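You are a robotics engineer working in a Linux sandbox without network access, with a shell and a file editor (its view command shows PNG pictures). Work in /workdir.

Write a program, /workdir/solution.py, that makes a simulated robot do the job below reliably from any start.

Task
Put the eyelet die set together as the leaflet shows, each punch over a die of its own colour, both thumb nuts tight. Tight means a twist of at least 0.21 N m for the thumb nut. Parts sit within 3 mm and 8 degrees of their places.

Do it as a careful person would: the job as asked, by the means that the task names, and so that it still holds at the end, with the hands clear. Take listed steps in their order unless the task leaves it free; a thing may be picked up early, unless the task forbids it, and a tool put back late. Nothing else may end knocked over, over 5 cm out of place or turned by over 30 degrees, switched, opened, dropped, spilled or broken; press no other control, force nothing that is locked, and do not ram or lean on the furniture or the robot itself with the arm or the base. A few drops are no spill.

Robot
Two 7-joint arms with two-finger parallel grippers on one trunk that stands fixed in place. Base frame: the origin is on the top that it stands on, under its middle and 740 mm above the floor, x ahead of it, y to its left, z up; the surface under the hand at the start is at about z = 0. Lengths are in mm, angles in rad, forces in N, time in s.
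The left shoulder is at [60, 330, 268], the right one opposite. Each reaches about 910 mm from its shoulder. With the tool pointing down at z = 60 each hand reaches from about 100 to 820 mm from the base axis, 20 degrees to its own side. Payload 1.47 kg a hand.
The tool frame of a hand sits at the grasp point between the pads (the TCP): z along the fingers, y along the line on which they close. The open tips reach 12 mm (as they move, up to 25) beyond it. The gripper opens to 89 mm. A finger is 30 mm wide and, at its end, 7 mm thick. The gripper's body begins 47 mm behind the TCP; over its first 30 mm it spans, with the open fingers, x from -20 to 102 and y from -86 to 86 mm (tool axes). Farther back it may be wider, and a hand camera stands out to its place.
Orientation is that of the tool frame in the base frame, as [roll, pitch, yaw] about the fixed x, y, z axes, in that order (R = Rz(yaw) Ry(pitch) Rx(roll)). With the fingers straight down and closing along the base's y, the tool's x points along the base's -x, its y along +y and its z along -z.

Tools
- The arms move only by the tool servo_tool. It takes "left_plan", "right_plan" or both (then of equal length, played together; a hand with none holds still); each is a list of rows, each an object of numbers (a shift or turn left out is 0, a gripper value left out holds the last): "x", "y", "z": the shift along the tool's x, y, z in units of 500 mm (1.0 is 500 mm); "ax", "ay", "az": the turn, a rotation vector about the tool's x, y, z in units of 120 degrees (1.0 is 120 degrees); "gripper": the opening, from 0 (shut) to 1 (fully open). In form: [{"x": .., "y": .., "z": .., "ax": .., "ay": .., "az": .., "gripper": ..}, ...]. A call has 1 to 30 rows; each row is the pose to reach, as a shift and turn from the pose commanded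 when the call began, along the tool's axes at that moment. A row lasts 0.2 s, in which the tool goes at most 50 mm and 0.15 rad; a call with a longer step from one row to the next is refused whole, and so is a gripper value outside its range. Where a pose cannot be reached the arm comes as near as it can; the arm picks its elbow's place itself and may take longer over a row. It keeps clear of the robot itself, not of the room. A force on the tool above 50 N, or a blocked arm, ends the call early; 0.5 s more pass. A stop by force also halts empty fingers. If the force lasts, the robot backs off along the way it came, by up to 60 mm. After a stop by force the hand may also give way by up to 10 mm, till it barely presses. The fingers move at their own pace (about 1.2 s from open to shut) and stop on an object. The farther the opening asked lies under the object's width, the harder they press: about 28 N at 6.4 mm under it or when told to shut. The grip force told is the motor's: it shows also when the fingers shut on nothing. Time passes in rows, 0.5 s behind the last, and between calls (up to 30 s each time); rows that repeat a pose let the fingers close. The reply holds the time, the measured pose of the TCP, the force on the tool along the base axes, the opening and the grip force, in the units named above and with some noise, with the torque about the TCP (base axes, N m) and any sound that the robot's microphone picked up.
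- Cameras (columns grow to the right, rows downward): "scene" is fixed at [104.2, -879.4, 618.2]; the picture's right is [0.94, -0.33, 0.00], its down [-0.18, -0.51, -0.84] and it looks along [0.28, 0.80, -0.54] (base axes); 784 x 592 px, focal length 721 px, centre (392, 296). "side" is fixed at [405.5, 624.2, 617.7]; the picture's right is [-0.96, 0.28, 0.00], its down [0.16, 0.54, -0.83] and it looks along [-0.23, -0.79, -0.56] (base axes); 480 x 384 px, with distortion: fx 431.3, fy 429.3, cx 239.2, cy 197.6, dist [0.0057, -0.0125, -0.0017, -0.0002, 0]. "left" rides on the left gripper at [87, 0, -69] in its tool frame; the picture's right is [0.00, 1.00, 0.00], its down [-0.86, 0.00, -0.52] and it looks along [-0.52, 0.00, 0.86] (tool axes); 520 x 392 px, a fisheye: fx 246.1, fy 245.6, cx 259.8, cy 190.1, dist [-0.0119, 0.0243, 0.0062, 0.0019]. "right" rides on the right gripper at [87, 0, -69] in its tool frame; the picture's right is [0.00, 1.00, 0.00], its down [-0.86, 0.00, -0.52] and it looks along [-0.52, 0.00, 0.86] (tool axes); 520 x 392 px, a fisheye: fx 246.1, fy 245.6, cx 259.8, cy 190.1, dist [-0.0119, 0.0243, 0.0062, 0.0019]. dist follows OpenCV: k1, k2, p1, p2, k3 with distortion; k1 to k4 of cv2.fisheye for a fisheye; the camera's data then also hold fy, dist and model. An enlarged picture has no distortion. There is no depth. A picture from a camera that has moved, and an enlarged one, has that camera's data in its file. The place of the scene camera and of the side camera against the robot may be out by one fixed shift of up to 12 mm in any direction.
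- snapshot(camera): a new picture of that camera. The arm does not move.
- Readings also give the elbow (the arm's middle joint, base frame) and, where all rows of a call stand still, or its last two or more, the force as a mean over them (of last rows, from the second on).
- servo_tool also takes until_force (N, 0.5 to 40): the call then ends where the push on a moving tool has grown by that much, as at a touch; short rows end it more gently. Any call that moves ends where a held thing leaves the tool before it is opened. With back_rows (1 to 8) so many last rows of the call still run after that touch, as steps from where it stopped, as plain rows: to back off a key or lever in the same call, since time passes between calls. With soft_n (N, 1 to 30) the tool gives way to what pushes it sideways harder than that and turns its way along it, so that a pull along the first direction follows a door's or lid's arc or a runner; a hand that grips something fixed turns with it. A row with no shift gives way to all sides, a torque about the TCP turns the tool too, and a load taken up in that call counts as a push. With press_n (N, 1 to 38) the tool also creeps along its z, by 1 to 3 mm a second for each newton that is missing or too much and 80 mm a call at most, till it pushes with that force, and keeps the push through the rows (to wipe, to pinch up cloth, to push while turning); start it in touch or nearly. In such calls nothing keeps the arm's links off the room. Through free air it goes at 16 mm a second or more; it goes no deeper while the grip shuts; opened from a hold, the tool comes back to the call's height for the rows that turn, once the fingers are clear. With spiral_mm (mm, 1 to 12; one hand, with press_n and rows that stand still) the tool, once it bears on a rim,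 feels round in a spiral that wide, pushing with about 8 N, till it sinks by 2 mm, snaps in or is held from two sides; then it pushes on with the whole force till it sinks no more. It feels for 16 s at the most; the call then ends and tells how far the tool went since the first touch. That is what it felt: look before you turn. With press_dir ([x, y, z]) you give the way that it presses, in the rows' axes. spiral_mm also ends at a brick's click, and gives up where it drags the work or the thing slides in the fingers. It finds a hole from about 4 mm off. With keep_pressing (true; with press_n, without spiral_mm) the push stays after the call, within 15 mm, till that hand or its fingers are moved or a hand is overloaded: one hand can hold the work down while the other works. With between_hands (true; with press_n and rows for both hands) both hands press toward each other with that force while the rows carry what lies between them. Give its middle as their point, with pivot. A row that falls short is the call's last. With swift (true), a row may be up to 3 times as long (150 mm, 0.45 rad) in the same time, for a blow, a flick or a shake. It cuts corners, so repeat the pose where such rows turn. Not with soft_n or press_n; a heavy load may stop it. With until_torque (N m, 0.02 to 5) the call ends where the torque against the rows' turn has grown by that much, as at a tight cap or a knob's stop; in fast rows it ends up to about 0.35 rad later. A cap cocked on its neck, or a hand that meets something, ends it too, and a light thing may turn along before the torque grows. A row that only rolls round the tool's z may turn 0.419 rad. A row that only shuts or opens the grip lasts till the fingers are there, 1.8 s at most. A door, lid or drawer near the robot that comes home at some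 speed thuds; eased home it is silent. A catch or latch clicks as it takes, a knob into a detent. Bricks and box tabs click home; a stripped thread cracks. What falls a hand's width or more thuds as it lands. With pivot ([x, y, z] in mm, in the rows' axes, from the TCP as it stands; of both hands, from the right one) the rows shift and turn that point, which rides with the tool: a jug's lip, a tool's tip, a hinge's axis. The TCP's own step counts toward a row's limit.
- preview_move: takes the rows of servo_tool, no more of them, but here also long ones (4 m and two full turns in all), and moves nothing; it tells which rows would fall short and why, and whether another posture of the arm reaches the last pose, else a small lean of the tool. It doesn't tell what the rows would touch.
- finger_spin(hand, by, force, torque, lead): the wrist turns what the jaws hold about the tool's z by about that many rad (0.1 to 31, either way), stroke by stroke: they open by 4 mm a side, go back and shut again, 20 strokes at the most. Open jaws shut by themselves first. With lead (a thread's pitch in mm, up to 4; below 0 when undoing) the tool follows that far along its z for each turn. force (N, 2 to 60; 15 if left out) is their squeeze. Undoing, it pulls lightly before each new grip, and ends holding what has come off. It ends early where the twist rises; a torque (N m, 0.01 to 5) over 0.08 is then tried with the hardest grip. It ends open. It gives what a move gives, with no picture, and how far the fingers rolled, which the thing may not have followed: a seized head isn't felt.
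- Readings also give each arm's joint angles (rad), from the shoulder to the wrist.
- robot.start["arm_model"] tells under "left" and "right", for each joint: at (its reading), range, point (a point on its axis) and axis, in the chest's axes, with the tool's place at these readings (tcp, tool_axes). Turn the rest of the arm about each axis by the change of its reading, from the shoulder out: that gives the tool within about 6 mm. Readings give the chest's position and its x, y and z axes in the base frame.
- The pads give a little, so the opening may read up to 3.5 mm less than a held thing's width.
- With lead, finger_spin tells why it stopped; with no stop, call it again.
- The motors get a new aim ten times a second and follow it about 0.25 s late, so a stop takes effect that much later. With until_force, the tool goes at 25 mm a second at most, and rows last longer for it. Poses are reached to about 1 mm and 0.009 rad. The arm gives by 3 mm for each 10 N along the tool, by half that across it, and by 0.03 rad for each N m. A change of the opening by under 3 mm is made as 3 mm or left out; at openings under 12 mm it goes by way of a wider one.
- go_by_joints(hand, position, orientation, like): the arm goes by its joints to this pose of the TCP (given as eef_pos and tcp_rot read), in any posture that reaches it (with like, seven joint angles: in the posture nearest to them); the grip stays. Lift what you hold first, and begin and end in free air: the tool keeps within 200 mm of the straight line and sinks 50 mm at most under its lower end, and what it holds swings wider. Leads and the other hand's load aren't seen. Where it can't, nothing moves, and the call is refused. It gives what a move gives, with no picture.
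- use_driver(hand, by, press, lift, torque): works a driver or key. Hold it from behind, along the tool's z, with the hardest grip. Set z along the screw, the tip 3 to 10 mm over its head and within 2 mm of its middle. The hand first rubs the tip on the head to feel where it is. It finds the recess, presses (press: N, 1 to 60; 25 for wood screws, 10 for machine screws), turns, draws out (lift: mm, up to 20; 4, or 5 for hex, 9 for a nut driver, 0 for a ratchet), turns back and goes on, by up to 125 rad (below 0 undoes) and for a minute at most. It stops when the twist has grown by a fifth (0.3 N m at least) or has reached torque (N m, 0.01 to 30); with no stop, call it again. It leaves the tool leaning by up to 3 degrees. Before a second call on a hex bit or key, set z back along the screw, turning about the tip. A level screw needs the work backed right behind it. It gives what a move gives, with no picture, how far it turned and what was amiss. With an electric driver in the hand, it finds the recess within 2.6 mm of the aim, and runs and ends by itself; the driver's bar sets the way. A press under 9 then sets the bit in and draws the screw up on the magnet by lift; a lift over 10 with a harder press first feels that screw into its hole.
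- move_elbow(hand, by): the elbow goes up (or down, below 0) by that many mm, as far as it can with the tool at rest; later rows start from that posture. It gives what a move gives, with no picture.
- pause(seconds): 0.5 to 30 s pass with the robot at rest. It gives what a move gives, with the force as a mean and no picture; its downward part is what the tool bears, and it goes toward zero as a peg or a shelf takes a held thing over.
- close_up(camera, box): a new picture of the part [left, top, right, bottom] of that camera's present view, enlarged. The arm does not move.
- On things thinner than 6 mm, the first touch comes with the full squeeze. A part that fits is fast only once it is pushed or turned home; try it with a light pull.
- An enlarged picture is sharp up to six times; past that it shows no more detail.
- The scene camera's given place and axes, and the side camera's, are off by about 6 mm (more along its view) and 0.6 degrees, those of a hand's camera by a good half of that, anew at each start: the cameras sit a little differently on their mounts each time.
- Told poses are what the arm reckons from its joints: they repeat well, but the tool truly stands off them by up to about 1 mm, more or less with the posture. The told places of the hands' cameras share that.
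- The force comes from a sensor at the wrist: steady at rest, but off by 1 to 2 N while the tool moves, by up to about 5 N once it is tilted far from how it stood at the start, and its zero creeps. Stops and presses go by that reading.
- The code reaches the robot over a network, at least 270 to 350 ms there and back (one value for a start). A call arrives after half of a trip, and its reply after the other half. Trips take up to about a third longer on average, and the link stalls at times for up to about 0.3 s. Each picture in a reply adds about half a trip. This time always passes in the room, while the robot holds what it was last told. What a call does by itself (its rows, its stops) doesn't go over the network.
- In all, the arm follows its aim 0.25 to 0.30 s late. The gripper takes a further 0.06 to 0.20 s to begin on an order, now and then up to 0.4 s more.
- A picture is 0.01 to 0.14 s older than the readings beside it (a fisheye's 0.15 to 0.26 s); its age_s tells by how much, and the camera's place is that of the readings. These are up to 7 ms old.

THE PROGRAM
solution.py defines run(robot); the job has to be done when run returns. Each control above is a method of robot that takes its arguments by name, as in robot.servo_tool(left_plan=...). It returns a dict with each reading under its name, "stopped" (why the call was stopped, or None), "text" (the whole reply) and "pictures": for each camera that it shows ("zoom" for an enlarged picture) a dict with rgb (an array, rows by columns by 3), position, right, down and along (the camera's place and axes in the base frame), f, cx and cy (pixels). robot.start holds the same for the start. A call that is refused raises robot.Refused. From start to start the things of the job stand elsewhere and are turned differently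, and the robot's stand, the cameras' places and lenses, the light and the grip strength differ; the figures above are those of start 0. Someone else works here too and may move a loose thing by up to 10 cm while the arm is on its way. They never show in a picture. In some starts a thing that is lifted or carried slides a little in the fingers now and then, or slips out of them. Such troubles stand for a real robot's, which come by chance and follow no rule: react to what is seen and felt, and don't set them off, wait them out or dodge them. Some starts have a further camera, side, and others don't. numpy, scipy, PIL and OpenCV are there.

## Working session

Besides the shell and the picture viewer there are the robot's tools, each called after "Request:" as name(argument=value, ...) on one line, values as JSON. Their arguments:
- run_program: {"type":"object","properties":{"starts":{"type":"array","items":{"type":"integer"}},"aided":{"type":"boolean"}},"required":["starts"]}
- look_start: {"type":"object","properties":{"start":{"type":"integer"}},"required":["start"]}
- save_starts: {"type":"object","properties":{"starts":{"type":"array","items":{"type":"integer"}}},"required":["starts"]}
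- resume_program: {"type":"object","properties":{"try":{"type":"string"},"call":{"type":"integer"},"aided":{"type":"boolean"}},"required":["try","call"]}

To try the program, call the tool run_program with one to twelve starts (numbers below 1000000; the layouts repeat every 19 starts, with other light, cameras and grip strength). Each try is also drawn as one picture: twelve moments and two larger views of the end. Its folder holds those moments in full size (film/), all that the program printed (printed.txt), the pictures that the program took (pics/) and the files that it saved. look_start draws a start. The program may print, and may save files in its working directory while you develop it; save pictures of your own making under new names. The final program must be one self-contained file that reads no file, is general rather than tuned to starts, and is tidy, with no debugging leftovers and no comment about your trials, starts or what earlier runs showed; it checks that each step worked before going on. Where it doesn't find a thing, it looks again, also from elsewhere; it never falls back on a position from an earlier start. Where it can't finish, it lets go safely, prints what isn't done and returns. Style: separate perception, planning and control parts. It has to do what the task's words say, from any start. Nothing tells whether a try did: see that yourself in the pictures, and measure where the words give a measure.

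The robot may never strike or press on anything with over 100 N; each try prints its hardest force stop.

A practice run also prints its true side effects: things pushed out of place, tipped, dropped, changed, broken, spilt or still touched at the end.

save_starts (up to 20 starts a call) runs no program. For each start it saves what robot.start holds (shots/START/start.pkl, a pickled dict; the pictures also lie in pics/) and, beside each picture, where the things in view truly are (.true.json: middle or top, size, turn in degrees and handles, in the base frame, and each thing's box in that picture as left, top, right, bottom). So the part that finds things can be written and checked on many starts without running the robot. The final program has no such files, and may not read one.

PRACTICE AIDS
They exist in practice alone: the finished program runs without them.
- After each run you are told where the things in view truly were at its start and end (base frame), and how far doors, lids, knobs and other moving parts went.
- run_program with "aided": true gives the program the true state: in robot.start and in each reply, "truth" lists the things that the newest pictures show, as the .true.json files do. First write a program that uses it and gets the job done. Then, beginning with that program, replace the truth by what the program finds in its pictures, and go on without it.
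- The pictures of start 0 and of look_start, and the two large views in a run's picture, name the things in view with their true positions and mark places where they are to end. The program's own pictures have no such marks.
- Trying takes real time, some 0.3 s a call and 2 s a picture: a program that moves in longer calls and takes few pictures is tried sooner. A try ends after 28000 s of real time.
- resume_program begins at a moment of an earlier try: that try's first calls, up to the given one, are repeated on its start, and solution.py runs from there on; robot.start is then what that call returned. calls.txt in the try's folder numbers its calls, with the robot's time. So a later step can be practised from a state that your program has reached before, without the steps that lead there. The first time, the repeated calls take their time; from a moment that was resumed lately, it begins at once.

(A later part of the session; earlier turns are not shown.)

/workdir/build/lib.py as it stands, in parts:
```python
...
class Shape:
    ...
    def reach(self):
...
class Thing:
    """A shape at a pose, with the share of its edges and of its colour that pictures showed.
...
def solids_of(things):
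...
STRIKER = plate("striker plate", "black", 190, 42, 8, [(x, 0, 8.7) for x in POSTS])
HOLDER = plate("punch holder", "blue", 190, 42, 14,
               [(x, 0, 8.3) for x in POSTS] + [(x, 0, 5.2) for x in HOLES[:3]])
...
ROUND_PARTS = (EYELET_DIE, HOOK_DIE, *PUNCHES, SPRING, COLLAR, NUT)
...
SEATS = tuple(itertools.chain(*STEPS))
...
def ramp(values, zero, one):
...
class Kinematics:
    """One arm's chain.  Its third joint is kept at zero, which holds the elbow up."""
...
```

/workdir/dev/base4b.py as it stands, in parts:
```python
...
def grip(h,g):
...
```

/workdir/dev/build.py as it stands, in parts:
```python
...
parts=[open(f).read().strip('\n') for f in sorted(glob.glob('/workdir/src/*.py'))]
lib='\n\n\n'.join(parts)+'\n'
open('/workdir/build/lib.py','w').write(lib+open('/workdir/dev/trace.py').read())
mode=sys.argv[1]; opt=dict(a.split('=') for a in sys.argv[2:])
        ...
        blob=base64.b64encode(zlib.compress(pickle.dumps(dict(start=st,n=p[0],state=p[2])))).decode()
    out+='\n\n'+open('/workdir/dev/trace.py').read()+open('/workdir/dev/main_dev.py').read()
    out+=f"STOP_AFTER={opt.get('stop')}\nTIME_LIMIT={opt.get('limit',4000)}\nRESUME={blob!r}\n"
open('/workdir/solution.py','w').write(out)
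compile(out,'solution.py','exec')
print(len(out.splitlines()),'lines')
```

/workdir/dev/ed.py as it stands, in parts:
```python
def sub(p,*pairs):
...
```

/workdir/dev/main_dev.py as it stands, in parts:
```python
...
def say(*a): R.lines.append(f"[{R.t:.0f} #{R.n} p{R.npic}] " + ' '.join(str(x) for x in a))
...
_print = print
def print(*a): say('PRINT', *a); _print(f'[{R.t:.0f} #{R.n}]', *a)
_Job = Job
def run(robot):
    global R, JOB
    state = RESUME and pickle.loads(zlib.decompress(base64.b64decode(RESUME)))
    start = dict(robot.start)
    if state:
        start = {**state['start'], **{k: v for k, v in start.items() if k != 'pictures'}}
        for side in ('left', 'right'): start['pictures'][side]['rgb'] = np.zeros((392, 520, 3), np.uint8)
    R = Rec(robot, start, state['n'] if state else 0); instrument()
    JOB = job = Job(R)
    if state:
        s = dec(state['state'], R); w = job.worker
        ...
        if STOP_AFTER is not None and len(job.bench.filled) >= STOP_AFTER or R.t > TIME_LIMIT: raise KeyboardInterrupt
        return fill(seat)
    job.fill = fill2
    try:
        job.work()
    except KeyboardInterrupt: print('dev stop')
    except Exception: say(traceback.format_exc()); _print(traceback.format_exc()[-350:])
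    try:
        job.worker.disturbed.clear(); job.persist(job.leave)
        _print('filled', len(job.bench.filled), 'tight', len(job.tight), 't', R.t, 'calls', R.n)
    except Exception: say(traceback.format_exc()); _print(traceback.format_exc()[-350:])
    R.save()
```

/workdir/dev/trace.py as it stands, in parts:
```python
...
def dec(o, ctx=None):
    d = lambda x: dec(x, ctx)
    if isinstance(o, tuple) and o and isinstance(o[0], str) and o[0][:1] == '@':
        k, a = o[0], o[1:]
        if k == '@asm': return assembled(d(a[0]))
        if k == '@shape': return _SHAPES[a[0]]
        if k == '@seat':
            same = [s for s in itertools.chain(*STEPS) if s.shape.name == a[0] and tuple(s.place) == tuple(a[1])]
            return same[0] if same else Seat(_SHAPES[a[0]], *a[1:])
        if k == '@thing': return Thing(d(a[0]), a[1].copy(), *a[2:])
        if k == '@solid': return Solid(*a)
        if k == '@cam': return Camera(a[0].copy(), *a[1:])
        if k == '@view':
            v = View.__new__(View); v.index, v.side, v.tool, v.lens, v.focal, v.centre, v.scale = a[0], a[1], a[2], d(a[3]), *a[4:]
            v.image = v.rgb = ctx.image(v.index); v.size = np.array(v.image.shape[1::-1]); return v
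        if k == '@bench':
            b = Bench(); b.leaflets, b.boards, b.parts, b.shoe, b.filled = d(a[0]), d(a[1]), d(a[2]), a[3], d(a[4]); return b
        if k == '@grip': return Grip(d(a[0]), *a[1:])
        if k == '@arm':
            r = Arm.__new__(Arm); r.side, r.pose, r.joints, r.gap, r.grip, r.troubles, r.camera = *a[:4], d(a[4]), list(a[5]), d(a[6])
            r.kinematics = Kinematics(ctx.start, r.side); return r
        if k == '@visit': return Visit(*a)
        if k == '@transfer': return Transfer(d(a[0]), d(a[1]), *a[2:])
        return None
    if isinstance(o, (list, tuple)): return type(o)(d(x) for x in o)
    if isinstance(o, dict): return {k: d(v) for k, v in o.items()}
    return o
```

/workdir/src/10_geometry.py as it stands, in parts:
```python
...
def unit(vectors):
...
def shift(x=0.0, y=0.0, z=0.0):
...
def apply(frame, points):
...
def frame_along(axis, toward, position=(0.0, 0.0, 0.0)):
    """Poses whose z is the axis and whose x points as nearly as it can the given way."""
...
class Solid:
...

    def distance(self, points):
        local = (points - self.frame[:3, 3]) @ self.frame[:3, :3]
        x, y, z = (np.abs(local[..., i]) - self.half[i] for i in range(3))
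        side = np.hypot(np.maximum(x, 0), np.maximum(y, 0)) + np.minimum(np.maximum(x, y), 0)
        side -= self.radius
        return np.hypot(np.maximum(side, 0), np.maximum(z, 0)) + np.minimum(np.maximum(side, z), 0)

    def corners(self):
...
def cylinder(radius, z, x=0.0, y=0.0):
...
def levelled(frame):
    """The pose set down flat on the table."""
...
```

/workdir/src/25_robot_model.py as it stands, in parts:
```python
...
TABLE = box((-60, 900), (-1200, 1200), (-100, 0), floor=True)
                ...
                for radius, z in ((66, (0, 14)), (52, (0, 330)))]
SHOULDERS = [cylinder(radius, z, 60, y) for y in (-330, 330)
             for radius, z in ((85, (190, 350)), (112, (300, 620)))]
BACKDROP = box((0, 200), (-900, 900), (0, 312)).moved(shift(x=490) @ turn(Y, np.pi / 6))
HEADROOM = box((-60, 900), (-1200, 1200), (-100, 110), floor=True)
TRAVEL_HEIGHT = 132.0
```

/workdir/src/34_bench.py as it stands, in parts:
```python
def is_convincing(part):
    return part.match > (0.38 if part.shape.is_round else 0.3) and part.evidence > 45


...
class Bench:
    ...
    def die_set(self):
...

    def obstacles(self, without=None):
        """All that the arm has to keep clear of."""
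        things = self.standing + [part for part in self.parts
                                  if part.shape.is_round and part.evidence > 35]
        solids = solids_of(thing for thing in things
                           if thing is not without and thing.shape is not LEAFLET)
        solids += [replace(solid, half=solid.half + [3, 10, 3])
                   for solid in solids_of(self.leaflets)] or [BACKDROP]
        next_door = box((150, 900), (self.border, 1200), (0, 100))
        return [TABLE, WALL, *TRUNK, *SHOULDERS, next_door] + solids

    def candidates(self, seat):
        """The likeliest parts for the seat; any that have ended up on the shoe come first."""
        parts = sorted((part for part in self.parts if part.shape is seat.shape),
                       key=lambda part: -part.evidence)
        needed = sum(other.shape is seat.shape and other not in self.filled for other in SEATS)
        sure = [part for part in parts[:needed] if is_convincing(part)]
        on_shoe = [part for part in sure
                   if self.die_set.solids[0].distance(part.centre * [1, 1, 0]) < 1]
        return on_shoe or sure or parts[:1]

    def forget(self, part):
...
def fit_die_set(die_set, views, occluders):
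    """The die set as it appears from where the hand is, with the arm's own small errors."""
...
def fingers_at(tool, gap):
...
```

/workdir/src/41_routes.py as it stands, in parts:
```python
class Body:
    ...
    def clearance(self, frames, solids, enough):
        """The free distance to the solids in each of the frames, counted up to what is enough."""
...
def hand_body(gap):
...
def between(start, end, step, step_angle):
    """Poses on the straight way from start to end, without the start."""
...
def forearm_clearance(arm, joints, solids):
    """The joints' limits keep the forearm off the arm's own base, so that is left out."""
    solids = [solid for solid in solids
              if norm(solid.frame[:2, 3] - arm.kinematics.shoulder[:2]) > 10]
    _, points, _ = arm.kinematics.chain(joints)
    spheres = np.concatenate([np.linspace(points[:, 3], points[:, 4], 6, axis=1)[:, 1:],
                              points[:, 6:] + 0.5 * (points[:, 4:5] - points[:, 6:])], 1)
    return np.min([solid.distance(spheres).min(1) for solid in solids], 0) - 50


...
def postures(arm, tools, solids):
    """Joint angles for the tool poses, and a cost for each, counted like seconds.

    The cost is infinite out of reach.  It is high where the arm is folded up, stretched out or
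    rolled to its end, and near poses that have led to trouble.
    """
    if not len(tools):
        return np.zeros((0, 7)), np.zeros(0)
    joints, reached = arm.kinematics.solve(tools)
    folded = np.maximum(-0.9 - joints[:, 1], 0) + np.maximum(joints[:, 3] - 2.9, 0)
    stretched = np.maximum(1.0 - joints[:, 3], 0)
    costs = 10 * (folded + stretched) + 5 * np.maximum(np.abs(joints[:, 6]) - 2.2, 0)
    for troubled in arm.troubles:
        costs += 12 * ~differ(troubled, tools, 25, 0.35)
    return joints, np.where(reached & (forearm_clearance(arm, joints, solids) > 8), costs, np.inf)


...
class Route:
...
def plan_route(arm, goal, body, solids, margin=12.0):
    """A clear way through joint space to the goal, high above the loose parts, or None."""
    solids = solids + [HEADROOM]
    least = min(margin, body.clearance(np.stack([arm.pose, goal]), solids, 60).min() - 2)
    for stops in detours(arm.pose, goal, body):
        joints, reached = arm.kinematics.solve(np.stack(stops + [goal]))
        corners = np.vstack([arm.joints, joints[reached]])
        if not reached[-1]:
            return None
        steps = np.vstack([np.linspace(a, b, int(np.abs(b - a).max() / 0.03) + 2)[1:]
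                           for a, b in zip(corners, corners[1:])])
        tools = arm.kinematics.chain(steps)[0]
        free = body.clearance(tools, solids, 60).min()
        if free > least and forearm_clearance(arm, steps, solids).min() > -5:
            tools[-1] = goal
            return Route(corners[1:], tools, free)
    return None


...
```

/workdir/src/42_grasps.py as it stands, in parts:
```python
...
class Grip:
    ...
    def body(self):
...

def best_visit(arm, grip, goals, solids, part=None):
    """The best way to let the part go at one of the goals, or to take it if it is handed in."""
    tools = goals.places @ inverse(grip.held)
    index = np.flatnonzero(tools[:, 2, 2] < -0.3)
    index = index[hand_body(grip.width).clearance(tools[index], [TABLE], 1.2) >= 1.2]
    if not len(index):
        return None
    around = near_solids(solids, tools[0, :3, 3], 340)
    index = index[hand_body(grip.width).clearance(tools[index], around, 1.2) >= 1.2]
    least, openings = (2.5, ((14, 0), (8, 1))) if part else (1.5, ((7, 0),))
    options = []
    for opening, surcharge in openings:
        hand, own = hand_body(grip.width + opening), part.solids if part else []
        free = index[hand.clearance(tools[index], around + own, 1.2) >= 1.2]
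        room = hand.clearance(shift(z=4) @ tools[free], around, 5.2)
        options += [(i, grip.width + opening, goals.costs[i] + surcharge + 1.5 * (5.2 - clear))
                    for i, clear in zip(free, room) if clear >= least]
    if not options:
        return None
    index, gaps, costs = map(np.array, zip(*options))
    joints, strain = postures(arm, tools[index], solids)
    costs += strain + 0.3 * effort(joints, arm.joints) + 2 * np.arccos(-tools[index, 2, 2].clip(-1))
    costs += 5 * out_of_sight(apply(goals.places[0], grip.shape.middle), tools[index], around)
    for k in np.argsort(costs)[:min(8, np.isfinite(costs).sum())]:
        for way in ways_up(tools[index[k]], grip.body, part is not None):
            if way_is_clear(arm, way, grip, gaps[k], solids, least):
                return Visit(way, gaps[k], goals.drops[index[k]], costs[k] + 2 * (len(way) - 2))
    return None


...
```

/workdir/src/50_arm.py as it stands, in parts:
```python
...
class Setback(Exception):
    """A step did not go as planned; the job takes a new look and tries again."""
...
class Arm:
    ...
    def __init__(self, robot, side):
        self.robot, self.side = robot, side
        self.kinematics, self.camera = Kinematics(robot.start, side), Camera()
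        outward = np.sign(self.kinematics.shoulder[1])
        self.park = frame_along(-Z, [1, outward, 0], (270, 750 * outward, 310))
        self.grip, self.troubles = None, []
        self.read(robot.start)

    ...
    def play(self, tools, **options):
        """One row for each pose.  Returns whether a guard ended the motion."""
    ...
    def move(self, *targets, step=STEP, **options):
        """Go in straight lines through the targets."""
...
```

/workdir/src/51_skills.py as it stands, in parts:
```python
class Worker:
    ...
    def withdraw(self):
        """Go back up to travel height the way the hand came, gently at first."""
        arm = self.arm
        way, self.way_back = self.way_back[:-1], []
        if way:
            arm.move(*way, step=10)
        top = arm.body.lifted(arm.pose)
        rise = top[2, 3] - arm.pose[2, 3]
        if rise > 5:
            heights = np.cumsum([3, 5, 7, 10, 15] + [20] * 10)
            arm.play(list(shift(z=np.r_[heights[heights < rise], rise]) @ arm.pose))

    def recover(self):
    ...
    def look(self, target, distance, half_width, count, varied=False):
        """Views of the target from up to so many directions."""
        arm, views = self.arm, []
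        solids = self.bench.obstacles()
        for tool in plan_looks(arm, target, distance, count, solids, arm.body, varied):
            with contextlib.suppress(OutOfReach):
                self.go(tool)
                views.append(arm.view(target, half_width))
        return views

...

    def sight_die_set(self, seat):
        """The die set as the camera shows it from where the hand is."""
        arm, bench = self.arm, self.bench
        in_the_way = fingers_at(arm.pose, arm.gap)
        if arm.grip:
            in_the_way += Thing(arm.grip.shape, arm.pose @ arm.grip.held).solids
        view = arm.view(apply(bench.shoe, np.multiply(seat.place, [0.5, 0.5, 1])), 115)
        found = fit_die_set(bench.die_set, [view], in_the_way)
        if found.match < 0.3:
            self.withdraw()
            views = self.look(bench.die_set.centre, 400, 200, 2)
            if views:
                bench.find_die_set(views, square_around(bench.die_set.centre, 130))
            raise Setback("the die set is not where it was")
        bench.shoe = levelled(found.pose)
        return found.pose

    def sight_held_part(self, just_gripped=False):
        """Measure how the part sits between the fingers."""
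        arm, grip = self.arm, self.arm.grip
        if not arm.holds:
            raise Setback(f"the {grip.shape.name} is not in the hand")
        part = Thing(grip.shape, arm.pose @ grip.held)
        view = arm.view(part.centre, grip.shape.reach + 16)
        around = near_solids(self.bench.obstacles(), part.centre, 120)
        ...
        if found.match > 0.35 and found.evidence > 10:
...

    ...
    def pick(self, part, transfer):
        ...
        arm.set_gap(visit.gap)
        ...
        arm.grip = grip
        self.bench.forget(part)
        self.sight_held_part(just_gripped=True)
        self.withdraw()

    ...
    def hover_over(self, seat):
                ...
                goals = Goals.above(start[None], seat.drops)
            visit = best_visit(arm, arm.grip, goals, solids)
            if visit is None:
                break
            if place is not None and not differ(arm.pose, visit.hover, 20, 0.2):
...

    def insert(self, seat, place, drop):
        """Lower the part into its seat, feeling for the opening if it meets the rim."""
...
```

```bash
cd /workdir; cat dev/ed.py; cat > /tmp/e.py <<'E'
import sys; sys.path.insert(0,'/workdir/dev')
from ed import *
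sub('src/25_robot_model.py',
("""SHOULDERS = [cylinder(radius, z, 60, y) for y in (-330, 330)
             for radius, z in ((85, (190, 350)), (112, (300, 620)))]
""","""SHOULDERS = [cylinder(radius, z, 60, y) for y in (-330, 330)
             for radius, z in ((66, (90, 190)), (85, (190, 620)))]
"""),
("TRAVEL_HEIGHT = 132.0",'''TRAVEL_HEIGHT = 132.0


def park_pose(outward):
    return frame_along(-Z, [1, outward, 0], (270, 750 * outward, 310))


def parked_arm(outward):
    """The room that the robot keeps free around a parked arm's shoulder and its motor."""
    x, y = 60, 330 * outward
    motor = [x, y, 0] + 62 * unit(np.cross(Z, park_pose(outward)[:3, 3] - [x, y, 0]))
    return [cylinder(74, (0, 170), x, y), cylinder(100, (170, 620), x, y),
            cylinder(74, (190, 620), *motor[:2])]'''))
sub('src/50_arm.py',
("""        self.park = frame_along(-Z, [1, outward, 0], (270, 750 * outward, 310))
""","""        self.park, self.other_arm = park_pose(outward), parked_arm(-outward)
"""))
sub('src/41_routes.py',
("""    folded = np.maximum(-0.9 - joints[:, 1], 0) + np.maximum(joints[:, 3] - 2.9, 0)
""","""    folded = np.maximum(-0.9 - joints[:, 1], 0) + ramp(joints[:, 3], 2.9, 3.15) ** 2
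"""),
("""    solids = solids + [HEADROOM]
    least = min(margin, body.clearance(np.stack([arm.pose, goal]), solids, 60).min() - 2)
""","""    def clearances(tools):
        return np.array([body.clearance(tools, group, 60).min() for group in groups])

    groups = solids, arm.other_arm, [HEADROOM]
    least = np.minimum(margin, clearances(np.stack([arm.pose, goal])) - 2)
"""),
("""        free = body.clearance(tools, solids, 60).min()
        if free > least and forearm_clearance(arm, steps, solids).min() > -5:
            tools[-1] = goal
            return Route(corners[1:], tools, free)
""","""        free = clearances(tools)
        if (free > least).all() and forearm_clearance(arm, steps, solids).min() > -5:
            tools[-1] = goal
            return Route(corners[1:], tools, free.min())
"""),
("""    solids = [solid for solid in solids
              if norm""","""    solids = [solid for solid in solids + arm.other_arm
              if norm"""),
("""    return joints, np.where(reached & (forearm_clearance(arm, joints, solids) > 8), costs, np.inf)
""","""    room = np.minimum(forearm_clearance(arm, joints, solids) - 8,
                      hand_body(40).clearance(tools, arm.other_arm, 20))
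    return joints, np.where(reached & (room > 0), costs + 4 * ramp(room, 20, 0), np.inf)
"""),
("""    The cost is infinite out of reach.  It is high where the arm is folded up, stretched out or
    rolled to its end, and near poses that have led to trouble.
""","""    The cost is infinite out of reach.  It is high where the arm is folded up, stretched out,
    rolled to its end or hemmed in, and near poses that have led to trouble.
"""))
sub('src/34_bench.py',
('''def is_convincing(part):
    return part.match > (0.38 if part.shape.is_round else 0.3) and part.evidence > 45
''','''def credit(part):
    """The evidence for a part, less if it matches as poorly as chance likenesses do."""
    return part.evidence * ramp(part.match, *((0.3, 0.6) if part.shape.is_round else (0.2, 0.4)))


def is_convincing(part):
    return credit(part) > 25
'''),
('''        things = self.standing + [part for part in self.parts
                                  if part.shape.is_round and part.evidence > 35]
''','''        things = self.standing + [part for shape in ROUND_PARTS for part in self.loose(shape)]
'''),
('''    def obstacles(self''','''    def ranked(self, shape):
        return sorted((part for part in self.parts if part.shape is shape), key=credit)[::-1]

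    def loose(self, shape):
        """The parts of a kind that are really there; beyond those missing, only the plainest."""
        missing = (sum(seat.shape is shape for seat in SEATS)
                   - sum(seat.shape is shape for seat in self.filled))
        return [part for rank, part in enumerate(self.ranked(shape))
                if rank < missing and is_convincing(part) or credit(part) > 100]

    def obstacles(self'''),
('''        parts = sorted((part for part in self.parts if part.shape is seat.shape),
                       key=lambda part: -part.evidence)
        needed = sum(other.shape is seat.shape and other not in self.filled for other in SEATS)
        sure = [part for part in parts[:needed] if is_convincing(part)]
        on_shoe = [part for part in sure
                   if self.die_set.solids[0].distance(part.centre * [1, 1, 0]) < 1]
        return on_shoe or sure or parts[:1]
''','''        parts = self.loose(seat.shape)
        on_shoe = [part for part in parts
                   if self.die_set.solids[0].distance(part.centre * [1, 1, 0]) < 1]
        return on_shoe or parts or self.ranked(seat.shape)[:1]

    def take(self, part):
        """Strike a part that is now in the hand off the list, and mere likenesses of it too."""
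        others = [other for other in self.loose(part.shape) if other is not part]
        self.parts = [other for other in self.parts if other.shape is not part.shape] + others
'''))
sub('src/42_grasps.py',
('''def best_visit(arm, grip, goals, solids, part=None):
    """The best way to let the part go at one of the goals, or to take it if it is handed in."""
''','''def best_visit(arm, grip, goals, solids, part=None, margin=1.2):
    """The best way to let the part go at one of the goals, or to take it if it is handed in."""
'''),
("[TABLE], 1.2) >= 1.2]","[TABLE], margin) >= margin]"),
("clearance(tools[index], around, 1.2) >= 1.2]","clearance(tools[index], around, margin) >= margin]"),
("least, openings = (2.5, ((14, 0), (8, 1))) if part else (1.5, ((7, 0),))","least, openings = (margin + 1.3, ((14, 0), (8, 1))) if part else (margin + 0.3, ((7, 0),))"),
("around + own, 1.2) >= 1.2]","around + own, margin) >= margin]"),
)
sub('src/51_skills.py',
("""            arm.play(list(shift(z=np.r_[heights[heights < rise], rise]) @ arm.pose))
""","""            with contextlib.suppress(OutOfReach):
                arm.play(list(shift(z=np.r_[heights[heights < rise], rise]) @ arm.pose))
"""),
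("        self.bench.forget(part)\n","        self.bench.take(part)\n"),
("""            visit = best_visit(arm, arm.grip, goals, solids)
            if visit is None:
""","""            visit = (best_visit(arm, arm.grip, goals, solids)
                     or best_visit(arm, arm.grip, goals, solids, margin=0.2))
            if visit is None:
"""))
between('src/51_skills.py','    def sight_die_set','    def sight_held_part','''    def step_aside(self):
        """Move a wide plate in the hand out of the camera's sight of what is below it."""
        arm, solids = self.arm, self.bench.obstacles()
        tools = arm.pose @ shift(y=[-80, 80, -60, 60])
        costs = postures(arm, tools, solids)[1] + [0, 0, 3, 3]
        costs[arm.body.clearance(tools, solids, 3) < 3] = np.inf
        if np.isinf(costs.min()):
            arm.troubles.append(arm.pose)
            raise Setback("there is no room to look past the plate")
        arm.move(tools[costs.argmin()])

    def sight_die_set(self, seat):
        """The die set as the camera shows it from where the hand is."""
        arm, bench, here = self.arm, self.bench, self.arm.pose
        if arm.grip and arm.grip.shape in (HOLDER, STRIKER):
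            self.step_aside()
        in_the_way = fingers_at(arm.pose, arm.gap)
        if arm.grip:
            in_the_way += Thing(arm.grip.shape, arm.pose @ arm.grip.held).solids
        view = arm.view(apply(bench.shoe, np.multiply(seat.place, [0.5, 0.5, 1])), 115)
        found = fit_die_set(bench.die_set, [view], [solid.grown(2) for solid in in_the_way])
        if found.match < 0.3 or found.evidence < 30:
            self.disturbed.append(bench.die_set.centre)
            raise Setback("the die set is not where it was")
        if arm.pose is not here:
            arm.move(here)
        bench.shoe = levelled(found.pose)
        return found.pose

''')
sub('src/10_geometry.py',
("""    def distance(self, points):""","""    def grown(self, margin):
        return replace(self, half=self.half + margin)

    def distance(self, points):"""))
sub('src/34_bench.py',
("""        solids += [replace(solid, half=solid.half + [3, 10, 3])
                   for solid in solids_of(self.leaflets)] or [BACKDROP]
""","""        solids += [solid.grown([3, 10, 3]) for solid in solids_of(self.leaflets)] or [BACKDROP]
"""))
sub('dev/trace.py',("r.kinematics = Kinematics(ctx.start, r.side); return r","r.kinematics = Kinematics(ctx.start, r.side); o = np.sign(r.kinematics.shoulder[1]); r.park, r.other_arm = park_pose(o), parked_arm(-o); return r"))
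sub('dev/main_dev.py',
("def print(*a): say('PRINT', *a); _print(f'[{R.t:.0f} #{R.n}]', *a)","""SAID = []
def print(*a):
    say('PRINT', *a); _print(f'[{R.t:.0f} #{R.n}]', *a); SAID.append((len(JOB.bench.filled), str(a)))
    if 'Trying' in str(a) and not LEAVING and (SAID.count(SAID[-1]) >= (2 if 'cannot be gripped' in str(a) else 3) or len(SAID) >= MAX_SETBACKS): raise KeyboardInterrupt
LEAVING = False"""),
("    try:\n        job.worker.disturbed.clear()","    globals()['LEAVING'] = True\n    try:\n        job.worker.disturbed.clear()"),
("'calls', R.n)","'calls', R.n, 'cpu', round(time.process_time()), 'real', round(time.time() - T0))"),
("    global R, JOB\n","    global R, JOB, T0\n    T0 = time.time()\n"))
sub('dev/build.py',("RESUME={blob!r}\\n\"","RESUME={blob!r}\\nMAX_SETBACKS={opt.get('setbacks',12)}\\n\""))
E
python3 /tmp/e.py; python3 dev/build.py lib; cat dev/t_plan.py dev/par.sh; grep -o "fit_die_set.* e[-0-9]*" runs/02[56]*/log.txt | awk '{print $NF}' | tr -d e | sort -n | head -20 | xargs
```

```text
def sub(p,*pairs):
    p='/workdir/'+p; s=open(p).read()
    for a,b in pairs:
        assert s.count(a)==1,(p,a,s.count(a)); s=s.replace(a,b)
    open(p,'w').write(s)
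def between(p,a,b,new):
    p='/workdir/'+p; s=open(p).read(); i=s.index(a); j=s.index(b,i+1) if b else len(s)
    open(p,'w').write(s[:i]+new+s[j:])
from t_small import *
import types
def bench_for(n):
    d=load(n); L=large(n); B=S.Bench()
    B.leaflets=[t for t in L if t.shape is S.LEAFLET]; B.boards=[t for t in L if t.shape.colour=='wood']
    B.shoe=[t for t in L if t.shape is S.SHOE][0].pose; B.parts=[t for t in L if t.shape in S.PLATES]
    F=[S.Thing(SH[a],p,m,t,e) for a,p,m,t,e in pickle.load(open(f'/workdir/build/small{n}.pkl','rb'))]
    import os
    if os.path.exists(f'/workdir/build/close{n}.pkl'):
        B.parts+=[S.Thing(SH[r[4]],r[5],r[6],r[7],r[8]) for r in pickle.load(open(f'/workdir/build/close{n}.pkl','rb'))]
    else:
        for t in small_truth(d): B.parts.append(min(F,key=lambda f:S.norm(f.centre-t['centre'])))
        B.parts+=sorted([f for f in F if f.shape is S.NUT and f.centre[1]<B.border],key=lambda f:-f.evidence)[:2]
    arms=[]
    for s in('right','left'):
        k=S.Kinematics(d['start'],s); a=types.SimpleNamespace(kinematics=k,troubles=[],side=s,joints=k.rest); arms.append(a)
    return B,arms
def desc(m):
    g=m.grip; lean=np.degrees(np.arctan2(-g.held[0,2],-g.held[2,2]))
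    return f"c{m.cost:.0f} lean{lean:.0f} g{g.cost:.0f} p{m.pick.cost:.0f} way{len(m.pick.way)} gap+{m.pick.gap-g.width:.0f}"+('' if m.rest is None else f' REST tilt{np.degrees(np.arccos(m.rest[2,2])):.0f}')
def run_plan(B,arms,out):
    J=S.Job.__new__(S.Job); J.bench=B; J.worker=types.SimpleNamespace(arms=arms,arm=arms[0])
    for seat in S.SEATS:
        P=B.candidates(seat); t0=time.time()
        if not P: out.append(f'  missing {seat.shape.name}'); B.filled+=(seat,); continue
        p,a,m=J.choose(P,seat,arms) or (P[0],None,None); dt=time.time()-t0
        if m is None or m.cost>19 or dt>12 or m.rest is not None: out.append(f"  {seat.shape.name}{seat.place[0]} at({p.centre[0]:.0f},{p.centre[1]:.0f}) tilt{tilt(p):.0f}: {(a.side[0]+' '+desc(m)) if m else 'NONE'} {dt:.0f}s")
        B.forget(p); B.filled+=(seat,)
if __name__=='__main__':
  for n in map(int,sys.argv[1:]):
    B,arms=bench_for(n); T0=time.time(); out=[]; run_plan(B,arms,out)
    print(n,f'{time.time()-T0:.0f}s',*out,sep='\n')
#!/bin/bash
# par.sh script [layouts...] : one process for each layout, two at a time
s=$1; shift; L="$@"; [ -z "$L" ] && L=$(seq 0 18)
rm -f /tmp/par_*.txt
echo $L | tr ' ' '\n' | OMP_NUM_THREADS=1 OPENBLAS_NUM_THREADS=1 xargs -P2 -I{} sh -c "python3 $s {} > /tmp/par_{}.txt 2>&1"
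for n in $L; do cat /tmp/par_$n.txt; done
-384 0 0 0 0 99 105 107 107 107 108 108 109 110 113 120 182 235 236 243
```

```bash
cd /workdir; sed -i 's/a=types.SimpleNamespace(kinematics=k,troubles=\[\],side=s,joints=k.rest)/a=types.SimpleNamespace(kinematics=k,troubles=[],side=s,joints=k.rest,other_arm=S.parked_arm(1 if s=="right" else -1))/' dev/t_plan.py; python3 dev/build.py dev resume=026_start18:335; cd dev; nohup ./par.sh t_plan.py > /tmp/plan.txt 2>&1 &
```

```text
resume at call 335 t 759.1
2578 lines
```

Request:
resume_program(try="026_start18", call=335, aided=true)

```text
start 18: the program ran to its end; ended at 1240 s after 218 calls; force stops 0; side effects: none; picture: runs/028_start18/film.png
truly, at the start (base frame, mm): die shoe middle [272.0, -57.0, 60.0], turned -90.0 degrees; eyelet die middle [489.0, 207.0, 13.0], turned 76.0 degrees; eyelet punch middle [413.0, -63.0, 7.0], turned 160.0 degrees; eyelet die middle [347.0, 306.0, 13.0], turned -33.0 degrees; eyelet punch middle [121.0, 38.0, 7.0], turned -132.0 degrees; hook die middle [357.0, 117.0, 20.0], turned -34.0 degrees; hook punch middle [159.0, 270.0, 22.0], turned -142.0 degrees; hook die middle [462.0, 319.0, 11.0], turned 136.0 degrees; hook punch middle [427.0, -29.0, 22.0], turned 67.0 degrees; die spring middle [446.0, 41.0, 22.0], turned -75.0 degrees; nylon collar middle [171.0, 195.0, 10.0], turned 135.0 degrees; die spring middle [365.0, -81.0, 22.0], turned -79.0 degrees; nylon collar middle [145.0, -109.0, 5.0], turned 126.0 degrees; punch holder middle [305.0, -242.0, 28.0], turned -175.0 degrees; striker plate middle [311.0, -316.0, 25.0], turned -175.0 degrees; edge fence middle [316.0, -378.0, 29.0], turned -175.0 degrees
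truly, at the end (base frame, mm): die shoe middle [272.0, -57.0, 60.0], turned -90.0 degrees; eyelet die middle [270.0, -18.0, 23.0], turned -59.0 degrees; eyelet punch middle [270.0, -17.0, 68.0], turned 116.0 degrees; eyelet die middle [270.0, -44.0, 23.0], turned 72.0 degrees; eyelet punch middle [270.0, -43.0, 68.0], turned 97.0 degrees; hook die middle [269.0, -69.0, 21.0], turned -156.0 degrees; hook punch middle [159.0, 270.0, 22.0], turned -142.0 degrees; hook die middle [270.0, -96.0, 21.0], turned 3.0 degrees; hook punch middle [270.0, -70.0, 68.0], turned -24.0 degrees; die spring middle [270.0, -132.0, 42.0], turned -80.0 degrees; nylon collar middle [171.0, 195.0, 10.0], turned 135.0 degrees; die spring middle [270.0, 18.0, 42.0], turned -74.0 degrees; nylon collar middle [145.0, -109.0, 5.0], turned 126.0 degrees; punch holder middle [270.0, -57.0, 71.0], turned -90.0 degrees; striker plate middle [311.0, -316.0, 25.0], turned -175.0 degrees; edge fence middle [305.0, -57.0, 28.0], turned -90.0 degrees
[1159 #505] Trying again: the arm fell short
[1172 #515] Trying again: the place cannot be seen well
[1195 #526] Trying again: the arm fell short
[1212 #538] Trying again: the place cannot be seen well
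[1226 #548] Trying again: the place cannot be seen well
[1226 #548] dev stop
filled 11 tight 0 t 1239.7 calls 553 cpu 88 real 675
```

```bash
cd /workdir; grep -v "plan_move" runs/028_start18/log.txt | cut -c1-220 | awk -F'[# ]' '$3<=385 || $3>=480'; cat /tmp/plan.txt
```

```text
[760 #335 p0] FILL punch holder 0
[768 #341 p3]   inspect punch holder[ 305.2 -242.4   27.9] tilt0.7 m0.89 t1.00 e1518 | d[ 0.25 -0.38 -0.08] tilt0 dyaw-0.31 (4s)
[786 #347 p5]   fit_in_hand punch holder[ 305.3 -243.7   28.1] tilt0.5 m0.89 t1.00 e405 | d[ 0.3  -0.66  0.12] tilt0 dyaw-0.38 moved[ 0.15  0.43 -0.19] rot0.3 
[793 #350 p6]   fit_in_hand punch holder[270.5 -56.8 140.4] tilt0.6 m0.89 t1.00 e407 | d[0.54 0.23 0.36] tilt1 dyaw0.14 moved[-0.06 -0.04  0.05] rot0.4 
[796 #352 p7]   fit_die_set die shoe[272.4 -57.5  60.2] tilt0.2 m0.63 t0.67 e425 | d[ 0.39 -0.48  0.2 ] tilt0 dyaw-0.03 moved[-0.09 -0.31 -0.05] 
[802 #356 p8]   fit_in_hand punch holder[270.6 -56.5 135.5] tilt0.1 m0.90 t1.00 e411 | d[ 0.59 -0.52 -0.51] tilt0 dyaw-0.31 moved[-0.01 -0.01 -0.02] rot0.1 
[804 #358 p9]   fit_die_set die shoe[272.9 -57.1  60.1] tilt0.2 m0.63 t0.67 e426 | d[ 0.94 -0.05  0.07] tilt0 dyaw0.03 moved[ 0.56  0.44 -0.18] 
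[814 #361 p9]   insert drop 0.3 at[-0.47 -0.2   0.66] F[-0.6  0.1 -2.7] 
[822 #367 p11]   fit_die_set die shoe[272.3 -57.4  60.6] tilt0.1 m0.78 t0.79 e857 | d[ 0.25 -0.44  0.59] tilt0 dyaw-0.06 moved[-0.61 -0.32  0.34] 
[822 #367 p11]   fit_at_seat punch holder[270.1 -56.8  71.8] tilt1.1 m0.78 t0.96 e857 | d[ 0.09 -0.85  0.83] tilt0 dyaw-0.35 error 1.0 
[822 #367 p11] FILL eyelet punch -39
[842 #373 p14]   inspect eyelet punch[412.2 -63.9   7.3] tilt81.0 m0.63 t0.60 e124 | d[-0.8  -0.94  0.32] tilt81 (3s)
[860 #379 p16]   fit_in_hand eyelet punch[412.3 -63.6   7. ] tilt82.6 m0.79 t0.59 e58 | d[-0.66  0.37  0.03] tilt81 moved[-0.55  0.24  0.12] rot2.0 
[863 #381 p17]   fit_in_hand eyelet punch[412.  -63.4 139.6] tilt82.8 m0.83 t0.60 e63 | d[-0.96 -0.35 -0.37] tilt81 moved[-0.02 -0.    0.03] rot0.2 
[1108 #480 p52]   fit_die_set die shoe[272.5 -57.2  59.9] tilt0.2 m0.74 t0.29 e420 | d[ 0.46 -0.23 -0.13] tilt0 dyaw-0.17 moved[-0.36 -0.27 -0.38] 
[1114 #483 p53]   fit_in_hand hook punch[269.9 -70.4 107.6] tilt0.1 m0.75 t0.88 e71 | d[-0.11 -0.36 -1.38] tilt3 moved[-0.21  0.06  0.18] rot0.1 
[1114 #484 p54]   fit_die_set die shoe[271.9 -57.3  59.4] tilt0.2 m0.73 t0.27 e326 | d[-0.13 -0.29 -0.6 ] tilt0 dyaw0.05 moved[-0.6  -0.16 -0.85] 
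[1121 #486 p54]   insert drop 4.0 at[-0.48  0.2   3.54] F[-0.8  0.7 -0.6] 
[1131 #492 p56]   fit_die_set die shoe[272.7 -57.4  60.3] tilt0.1 m0.72 t0.45 e1052 | d[ 0.7  -0.36  0.25] tilt0 dyaw-0.18 moved[0.94 0.09 0.  ] 
[1131 #492 p56]   fit_at_seat hook punch[270.2 -70.4  68.2] tilt1.5 m0.78 t1.00 e88 | d[ 0.16 -0.38  0.17] tilt0 error 0.4 
[1131 #492 p56] FILL hook punch 39
[1150 #500 p58]   inspect hook punch[159.3 268.8  22. ] tilt0.0 m0.70 t0.81 e108 | d[ 0.27 -1.19  0.  ] tilt0 (2s)
[1159 #505 p58] PRINT Trying again: the arm fell short
[1159 #505 p58] FILL hook punch 39
[1172 #515 p59] PRINT Trying again: the place cannot be seen well
[1172 #515 p59] FILL hook punch 39
[1184 #521 p62]   inspect hook punch[158.5 268.9  22. ] tilt0.0 m0.77 t0.90 e193 | d[-0.48 -1.08  0.  ] tilt0 (3s)
[1195 #526 p62] PRINT Trying again: the arm fell short
[1195 #526 p62] FILL hook punch 39
[1212 #538 p62] PRINT Trying again: the place cannot be seen well
[1212 #538 p62] FILL hook punch 39
[1226 #548 p63] PRINT Trying again: the place cannot be seen well
[1226 #548 p63] PRINT dev stop
0
40s
  eyelet punch-39 at(219,189) tilt81: r c22 lean-180 g20 p1 way2 gap+14 REST tilt81 9s
  eyelet punch-13 at(458,110) tilt81: r c23 lean-180 g20 p1 way2 gap+14 REST tilt81 5s
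1
71s
  missing spring
  eyelet punch-39 at(368,30) tilt81: r c18 lean-75 g11 p6 way2 gap+8 REST tilt81 21s
  eyelet punch-13 at(345,76) tilt81: r c24 lean-180 g20 p3 way2 gap+14 REST tilt81 11s
2
216s
  hook die39 at(315,22) tilt0: r c21 lean30 g5 p2 way2 gap+14 13s
  punch holder0 at(309,-349) tilt0: NONE 152s
  eyelet punch-13 at(170,199) tilt81: r c9 lean90 g6 p2 way2 gap+14 REST tilt81 5s
3
51s
  hook die13 at(92,-120) tilt0: l c10 lean-0 g1 p3 way2 gap+14 13s
  hook die39 at(170,-293) tilt0: r c21 lean30 g5 p4 way2 gap+14 11s
  eyelet punch-13 at(167,6) tilt81: l c20 lean-50 g7 p3 way2 gap+8 1s
  thumb nut75 at(170,-248) tilt0: r c12 lean30 g7 p3 way2 gap+14 REST tilt0 5s
4
40s
  eyelet punch-13 at(259,23) tilt92: r c11 lean90 g6 p3 way2 gap+14 REST tilt81 9s
5
32s
  eyelet punch-13 at(413,246) tilt81: r c23 lean-180 g20 p2 way2 gap+14 REST tilt81 4s
6
45s
  hook die39 at(405,-15) tilt0: r c20 lean-15 g3 p1 way2 gap+14 13s
  eyelet punch-13 at(378,134) tilt98: r c26 lean60 g10 p7 way2 gap+8 0s
7
42s
8
55s
  eyelet die-13 at(177,353) tilt0: r c20 lean30 g4 p9 way4 gap+14 11s
  thumb nut75 at(129,224) tilt0: r c11 lean30 g7 p2 way2 gap+14 REST tilt0 5s
9
31s
10
34s
  eyelet punch-13 at(199,66) tilt81: r c20 lean-50 g7 p3 way2 gap+14 1s
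11
40s
  eyelet punch-13 at(453,304) tilt81: l c7 lean75 g5 p1 way2 gap+14 REST tilt81 5s
  hook punch39 at(216,271) tilt82: r c9 lean90 g7 p2 way2 gap+14 REST tilt82 5s
12
49s
  eyelet punch-39 at(212,134) tilt81: r c15 lean-75 g11 p3 way2 gap+8 REST tilt81 10s
  eyelet punch-13 at(245,15) tilt81: r c16 lean90 g7 p4 way2 gap+8 REST tilt81 5s
13
32s
14
38s
  eyelet punch-13 at(281,148) tilt81: r c25 lean-180 g20 p2 way2 gap+8 REST tilt81 5s
15
39s
  eyelet punch-13 at(294,143) tilt81: r c25 lean-180 g22 p2 way2 gap+14 REST tilt81 5s
  hook punch39 at(332,148) tilt72: r c22 lean-60 g7 p2 way2 gap+14 2s
16
43s
  eyelet punch-39 at(155,24) tilt81: r c20 lean60 g5 p6 way2 gap+14 4s
  eyelet punch-13 at(284,68) tilt81: r c26 lean-180 g23 p2 way2 gap+14 REST tilt81 10s
17
36s
18
77s
  eyelet die-13 at(348,306) tilt164: l c25 lean105 g10 p7 way2 gap+14 REST tilt90 37s
  eyelet punch-39 at(413,-64) tilt81: r c9 lean90 g6 p2 way2 gap+14 REST tilt81 8s
  eyelet punch-13 at(122,37) tilt81: r c15 lean120 g11 p2 way2 gap+14 REST tilt81 4s
```

```bash
cd /workdir; grep "plan_move" runs/028_start18/log.txt | tail -12 | cut -c1-200; python3 dev/calls.py 028_start18 493-530 | cut -c1-330
```

```text
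[1131 #492 p56]   plan_move right c12 lean30 held[19.    0.   52.91] w18.0 g3 p2 way2 gap+14 
[1131 #492 p56]   plan_move left c14 lean30 held[19.    0.   52.91] w18.0 g3 p3 way2 gap+14 
[1150 #500 p58]   plan_move right c13 lean30 held[19.    0.   52.91] w18.0 g3 p2 way2 gap+14 
[1159 #505 p58]   plan_move right c13 lean30 held[19.    0.   52.91] w18.0 g3 p2 way2 gap+14 
[1159 #505 p58]   plan_move left c14 lean30 held[19.    0.   52.91] w18.0 g3 p3 way2 gap+14 
[1172 #515 p59]   plan_move right c13 lean30 held[19.    0.   52.91] w18.0 g3 p2 way2 gap+14 
[1172 #515 p59]   plan_move left c14 lean30 held[19.    0.   52.91] w18.0 g3 p3 way2 gap+14 
[1184 #521 p62]   plan_move right c12 lean30 held[19.    0.   52.91] w18.0 g3 p2 way2 gap+14 
[1195 #526 p62]   plan_move right c12 lean30 held[19.    0.   52.91] w18.0 g3 p2 way2 gap+14 
[1195 #526 p62]   plan_move left c14 lean30 held[19.    0.   52.91] w18.0 g3 p3 way2 gap+14 
[1212 #538 p62]   plan_move right c12 lean30 held[19.    0.   52.91] w18.0 g3 p2 way2 gap+14 
[1212 #538 p62]   plan_move left c14 lean30 held[19.    0.   52.91] w18.0 g3 p3 way2 gap+14 
493 r 8 [ -48.85 -228.91  -19.59    0.74   -0.21   -0.29] -> [149.8, 189.5, 167.3] [1.36 0.06 0.01 2.3  0.49 0.41 0.57] F [-0.5, 0.1, -0.1] M [-0.01, -0.06, 0.0] 24.8 []
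495 r 25 [19.07  6.76 -2.34 -0.28  0.01 -2.41] -> [170.8, 189.7, 168.3] [ 1.22  0.05  0.14  2.36 -0.08  0.28 -1.33] F [-0.4, 0.9, 0.1] M [-0.12, -0.05, -0.02] 24.8 []
497 r 14 [-22.75  54.25  16.76   0.55  -0.01   0.85] -> [228.0, 180.5, 191.2] [ 1.17  0.07  0.09  2.18 -0.06  0.57 -1.21] F [-0.5, 0.4, -0.2] M [-0.07, -0.08, -0.03] 24.8 ['proached as far as the arm can: row 3 (row 3: the arm would meet the other arm; short by 14.0 mm and 0.07 rad)']
498 r 1 [0. 0. 0. 0. 0. 0.] -> [227.7, 180.6, 191.1] [ 1.17  0.07  0.09  2.19 -0.06  0.57 -1.21] F [-0.7, 0.6, 0.0] M [-0.09, -0.09, -0.03] 24.8 []
499 r 1 [0. 0. 0. 0. 0. 0.] -> [227.7, 180.6, 191.1] [ 1.17  0.07  0.09  2.19 -0.06  0.57 -1.21] F [-0.5, 0.4, 0.0] M [-0.07, -0.07, -0.02] 24.8 []
500 r 1 [0. 0. 0. 0. 0. 0.] -> [227.7, 180.6, 191.1] [ 1.17  0.07  0.09  2.19 -0.06  0.57 -1.21] F [-0.5, 0.6, -0.2] M [-0.08, -0.06, -0.02] 24.8 []
501 r 1 [0. 0. 0. 0. 0. 0.] -> [227.7, 180.6, 191.1] [ 1.17  0.07  0.09  2.19 -0.06  0.56 -1.21] F [-0.6, 0.5, 0.1] M [-0.09, -0.07, -0.02] 31.6 []
502 r 26 [81.88 25.27 22.33  0.62 -0.37  2.67] -> [227.7, 180.6, 191.1] [ 1.17  0.07  0.09  2.19 -0.06  0.56 -1.21] F [-0.7, 0.5, -0.2] M [-0.07, -0.1, -0.03] 31.6 ['proached as far as the arm can: row 1 (row 1: the arm would meet the other arm; short by 2.0 mm and 0.105 rad)']
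503 r 1 [0. 0. 0. 0. 0. 0.] -> [227.7, 180.6, 191.1] [ 1.17  0.07  0.09  2.19 -0.06  0.56 -1.21] F [-0.6, 0.5, -0.2] M [-0.08, -0.08, -0.02] 31.6 []
504 r 1 [0. 0. 0. 0. 0. 0.] -> [227.7, 180.6, 191.1] [ 1.17  0.07  0.09  2.19 -0.06  0.56 -1.21] F [-0.7, 0.5, 0.0] M [-0.07, -0.09, -0.03] 31.6 []
505 r 1 [0. 0. 0. 0. 0. 0.] -> [227.7, 180.6, 191.1] [ 1.17  0.07  0.09  2.19 -0.06  0.56 -1.21] F [-0.7, 0.5, -0.2] M [-0.07, -0.09, -0.03] 31.6 []
506 r 3 [ 50.49 -34.4   17.7   -0.12   0.08  -0.24] -> [169.1, 188.8, 167.8] [ 1.2   0.05  0.16  2.35 -0.08  0.29 -1.33] F [-0.6, 0.6, 0.0] M [-0.09, -0.06, -0.02] 31.6 []
508 r 16 [-19.94  20.23   6.33   0.41   0.03   1.27] -> [215.1, 180.6, 183.1] [ 1.16  0.06  0.12  2.23 -0.05  0.5  -1.16] F [-0.6, 0.2, -0.1] M [-0.03, -0.08, -0.02] 31.6 ['proached as far as the arm can: row 3 (row 3: the arm would meet the other arm; short by 11.0 mm and 0.07 rad)']
509 r 1 [0. 0. 0. 0. 0. 0.] -> [214.9, 180.5, 183.1] [ 1.16  0.06  0.12  2.23 -0.05  0.5  -1.16] F [-0.7, 0.2, -0.1] M [-0.04, -0.08, -0.01] 31.6 []
510 r 1 [0. 0. 0. 0. 0. 0.] -> [214.9, 180.5, 183.1] [ 1.16  0.06  0.12  2.23 -0.05  0.5  -1.16] F [-0.7, 0.4, -0.2] M [-0.05, -0.09, -0.02] 31.6 []
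511 r 1 [0. 0. 0. 0. 0. 0.] -> [214.9, 180.5, 183.1] [ 1.16  0.06  0.12  2.23 -0.05  0.5  -1.16] F [-0.5, 0.4, -0.1] M [-0.05, -0.06, 0.0] 31.6 []
512 r 18 [10.12 25.79 29.7   0.75 -0.07  1.66] -> [214.9, 180.5, 183.1] [ 1.16  0.06  0.12  2.23 -0.05  0.5  -1.16] F [-0.6, 0.3, -0.2] M [-0.04, -0.08, -0.01] 31.6 ['proached as far as the arm can: row 1 (row 1: the arm would meet the other arm; short by 5.0 mm and 0.105 rad)']
513 r 1 [0. 0. 0. 0. 0. 0.] -> [214.9, 180.5, 183.1] [ 1.16  0.06  0.12  2.23 -0.05  0.5  -1.16] F [-0.6, 0.3, -0.2] M [-0.04, -0.07, -0.01] 31.6 []
514 r 1 [0. 0. 0. 0. 0. 0.] -> [214.9, 180.5, 183.1] [ 1.16  0.06  0.12  2.23 -0.05  0.5  -1.16] F [-0.8, 0.4, -0.1] M [-0.07, -0.1, -0.03] 31.6 []
515 r 1 [0. 0. 0. 0. 0. 0.] -> [214.9, 180.5, 183.1] [ 1.16  0.06  0.12  2.23 -0.05  0.5  -1.16] F [-0.7, 0.5, -0.1] M [-0.07, -0.09, -0.02] 31.6 []
516 r 3 [ 39.56 -26.26  12.07  -0.09   0.06  -0.28] -> [169.0, 189.4, 167.9] [ 1.19  0.05  0.17  2.35 -0.1   0.29 -1.31] F [-0.3, 0.5, -0.1] M [-0.08, -0.04, 0.0] 31.6 []
518 r 13 [-41.72  29.62  16.44   0.47   0.16   0.9 ] -> [219.3, 205.8, 163.5] [ 1.07  0.31  0.09  1.88  0.46  0.93 -1.05] F [-0.2, 0.0, 0.1] M [0.0, -0.05, 0.02] 31.6 []
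520 r 13 [34.14  1.7  -2.79  0.11 -0.16  1.5 ] -> [212.4, 236.7, 176.1] [ 1.2   0.51 -0.09  1.55  0.56  1.25  0.43] F [-0.3, -0.3, -0.1] M [0.05, -0.06, -0.01] 31.6 []
522 r 1 [0. 0. 0. 0. 0. 0.] -> [212.2, 236.5, 177.0] [ 1.2   0.5  -0.09  1.55  0.56  1.25  0.44] F [-0.4, -0.3, 0.0] M [0.03, -0.07, 0.0] 31.6 []
523 r 8 [-27.11 -43.88  15.1    0.11   0.01   0.89] -> [188.3, 253.0, 181.7] [ 1.27  0.48 -0.12  1.6   0.62  1.17  0.92] F [-0.4, -0.4, -0.1] M [0.05, -0.07, -0.02] 31.6 ['proached as far as the arm can: row 5 (row 5: the arm would meet the other arm; short by 5.0 mm and 0.087 rad)']
524 r 1 [0. 0. 0. 0. 0. 0.] -> [188.3, 253.0, 181.9] [ 1.27  0.48 -0.12  1.6   0.62  1.17  0.92] F [-0.2, -0.2, -0.2] M [0.03, -0.04, 0.01] 31.6 []
525 r 1 [0. 0. 0. 0. 0. 0.] -> [188.3, 253.0, 181.9] [ 1.27  0.48 -0.12  1.6   0.62  1.17  0.92] F [-0.2, -0.3, -0.1] M [0.04, -0.03, 0.0] 31.6 []
526 r 1 [0. 0. 0. 0. 0. 0.] -> [188.3, 253.0, 181.9] [ 1.27  0.48 -0.12  1.6   0.62  1.17  0.92] F [-0.4, -0.4, -0.1] M [0.06, -0.07, -0.01] 31.6 []
527 r 9 [ 1.96 34.84 -2.45 -0.06  0.16 -0.84] -> [190.6, 233.2, 179.0] [ 1.26  0.38 -0.07  1.73  0.53  1.06  0.5 ] F [-0.4, 0.0, 0.0] M [-0.02, -0.07, 0.02] 31.6 ['pproached as far as the arm can: row 6 (row 6: the arm would meet the other arm; short by 6.0 mm and 0.14 rad)']
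528 r 1 [0. 0. 0. 0. 0. 0.] -> [190.5, 233.3, 178.9] [ 1.26  0.38 -0.07  1.73  0.53  1.06  0.5 ] F [-0.4, 0.1, -0.1] M [-0.03, -0.07, 0.03] 31.6 []
529 r 1 [0. 0. 0. 0. 0. 0.] -> [190.5, 233.3, 178.9] [ 1.26  0.38 -0.07  1.73  0.53  1.06  0.5 ] F [-0.3, 0.0, 0.1] M [-0.01, -0.06, 0.02] 31.6 []
530 r 1 [0. 0. 0. 0. 0. 0.] -> [190.5, 233.3, 178.9] [ 1.26  0.38 -0.07  1.73  0.53  1.06  0.5 ] F [-0.3, 0.1, 0.0] M [-0.03, -0.05, 0.02] 31.6 []
```

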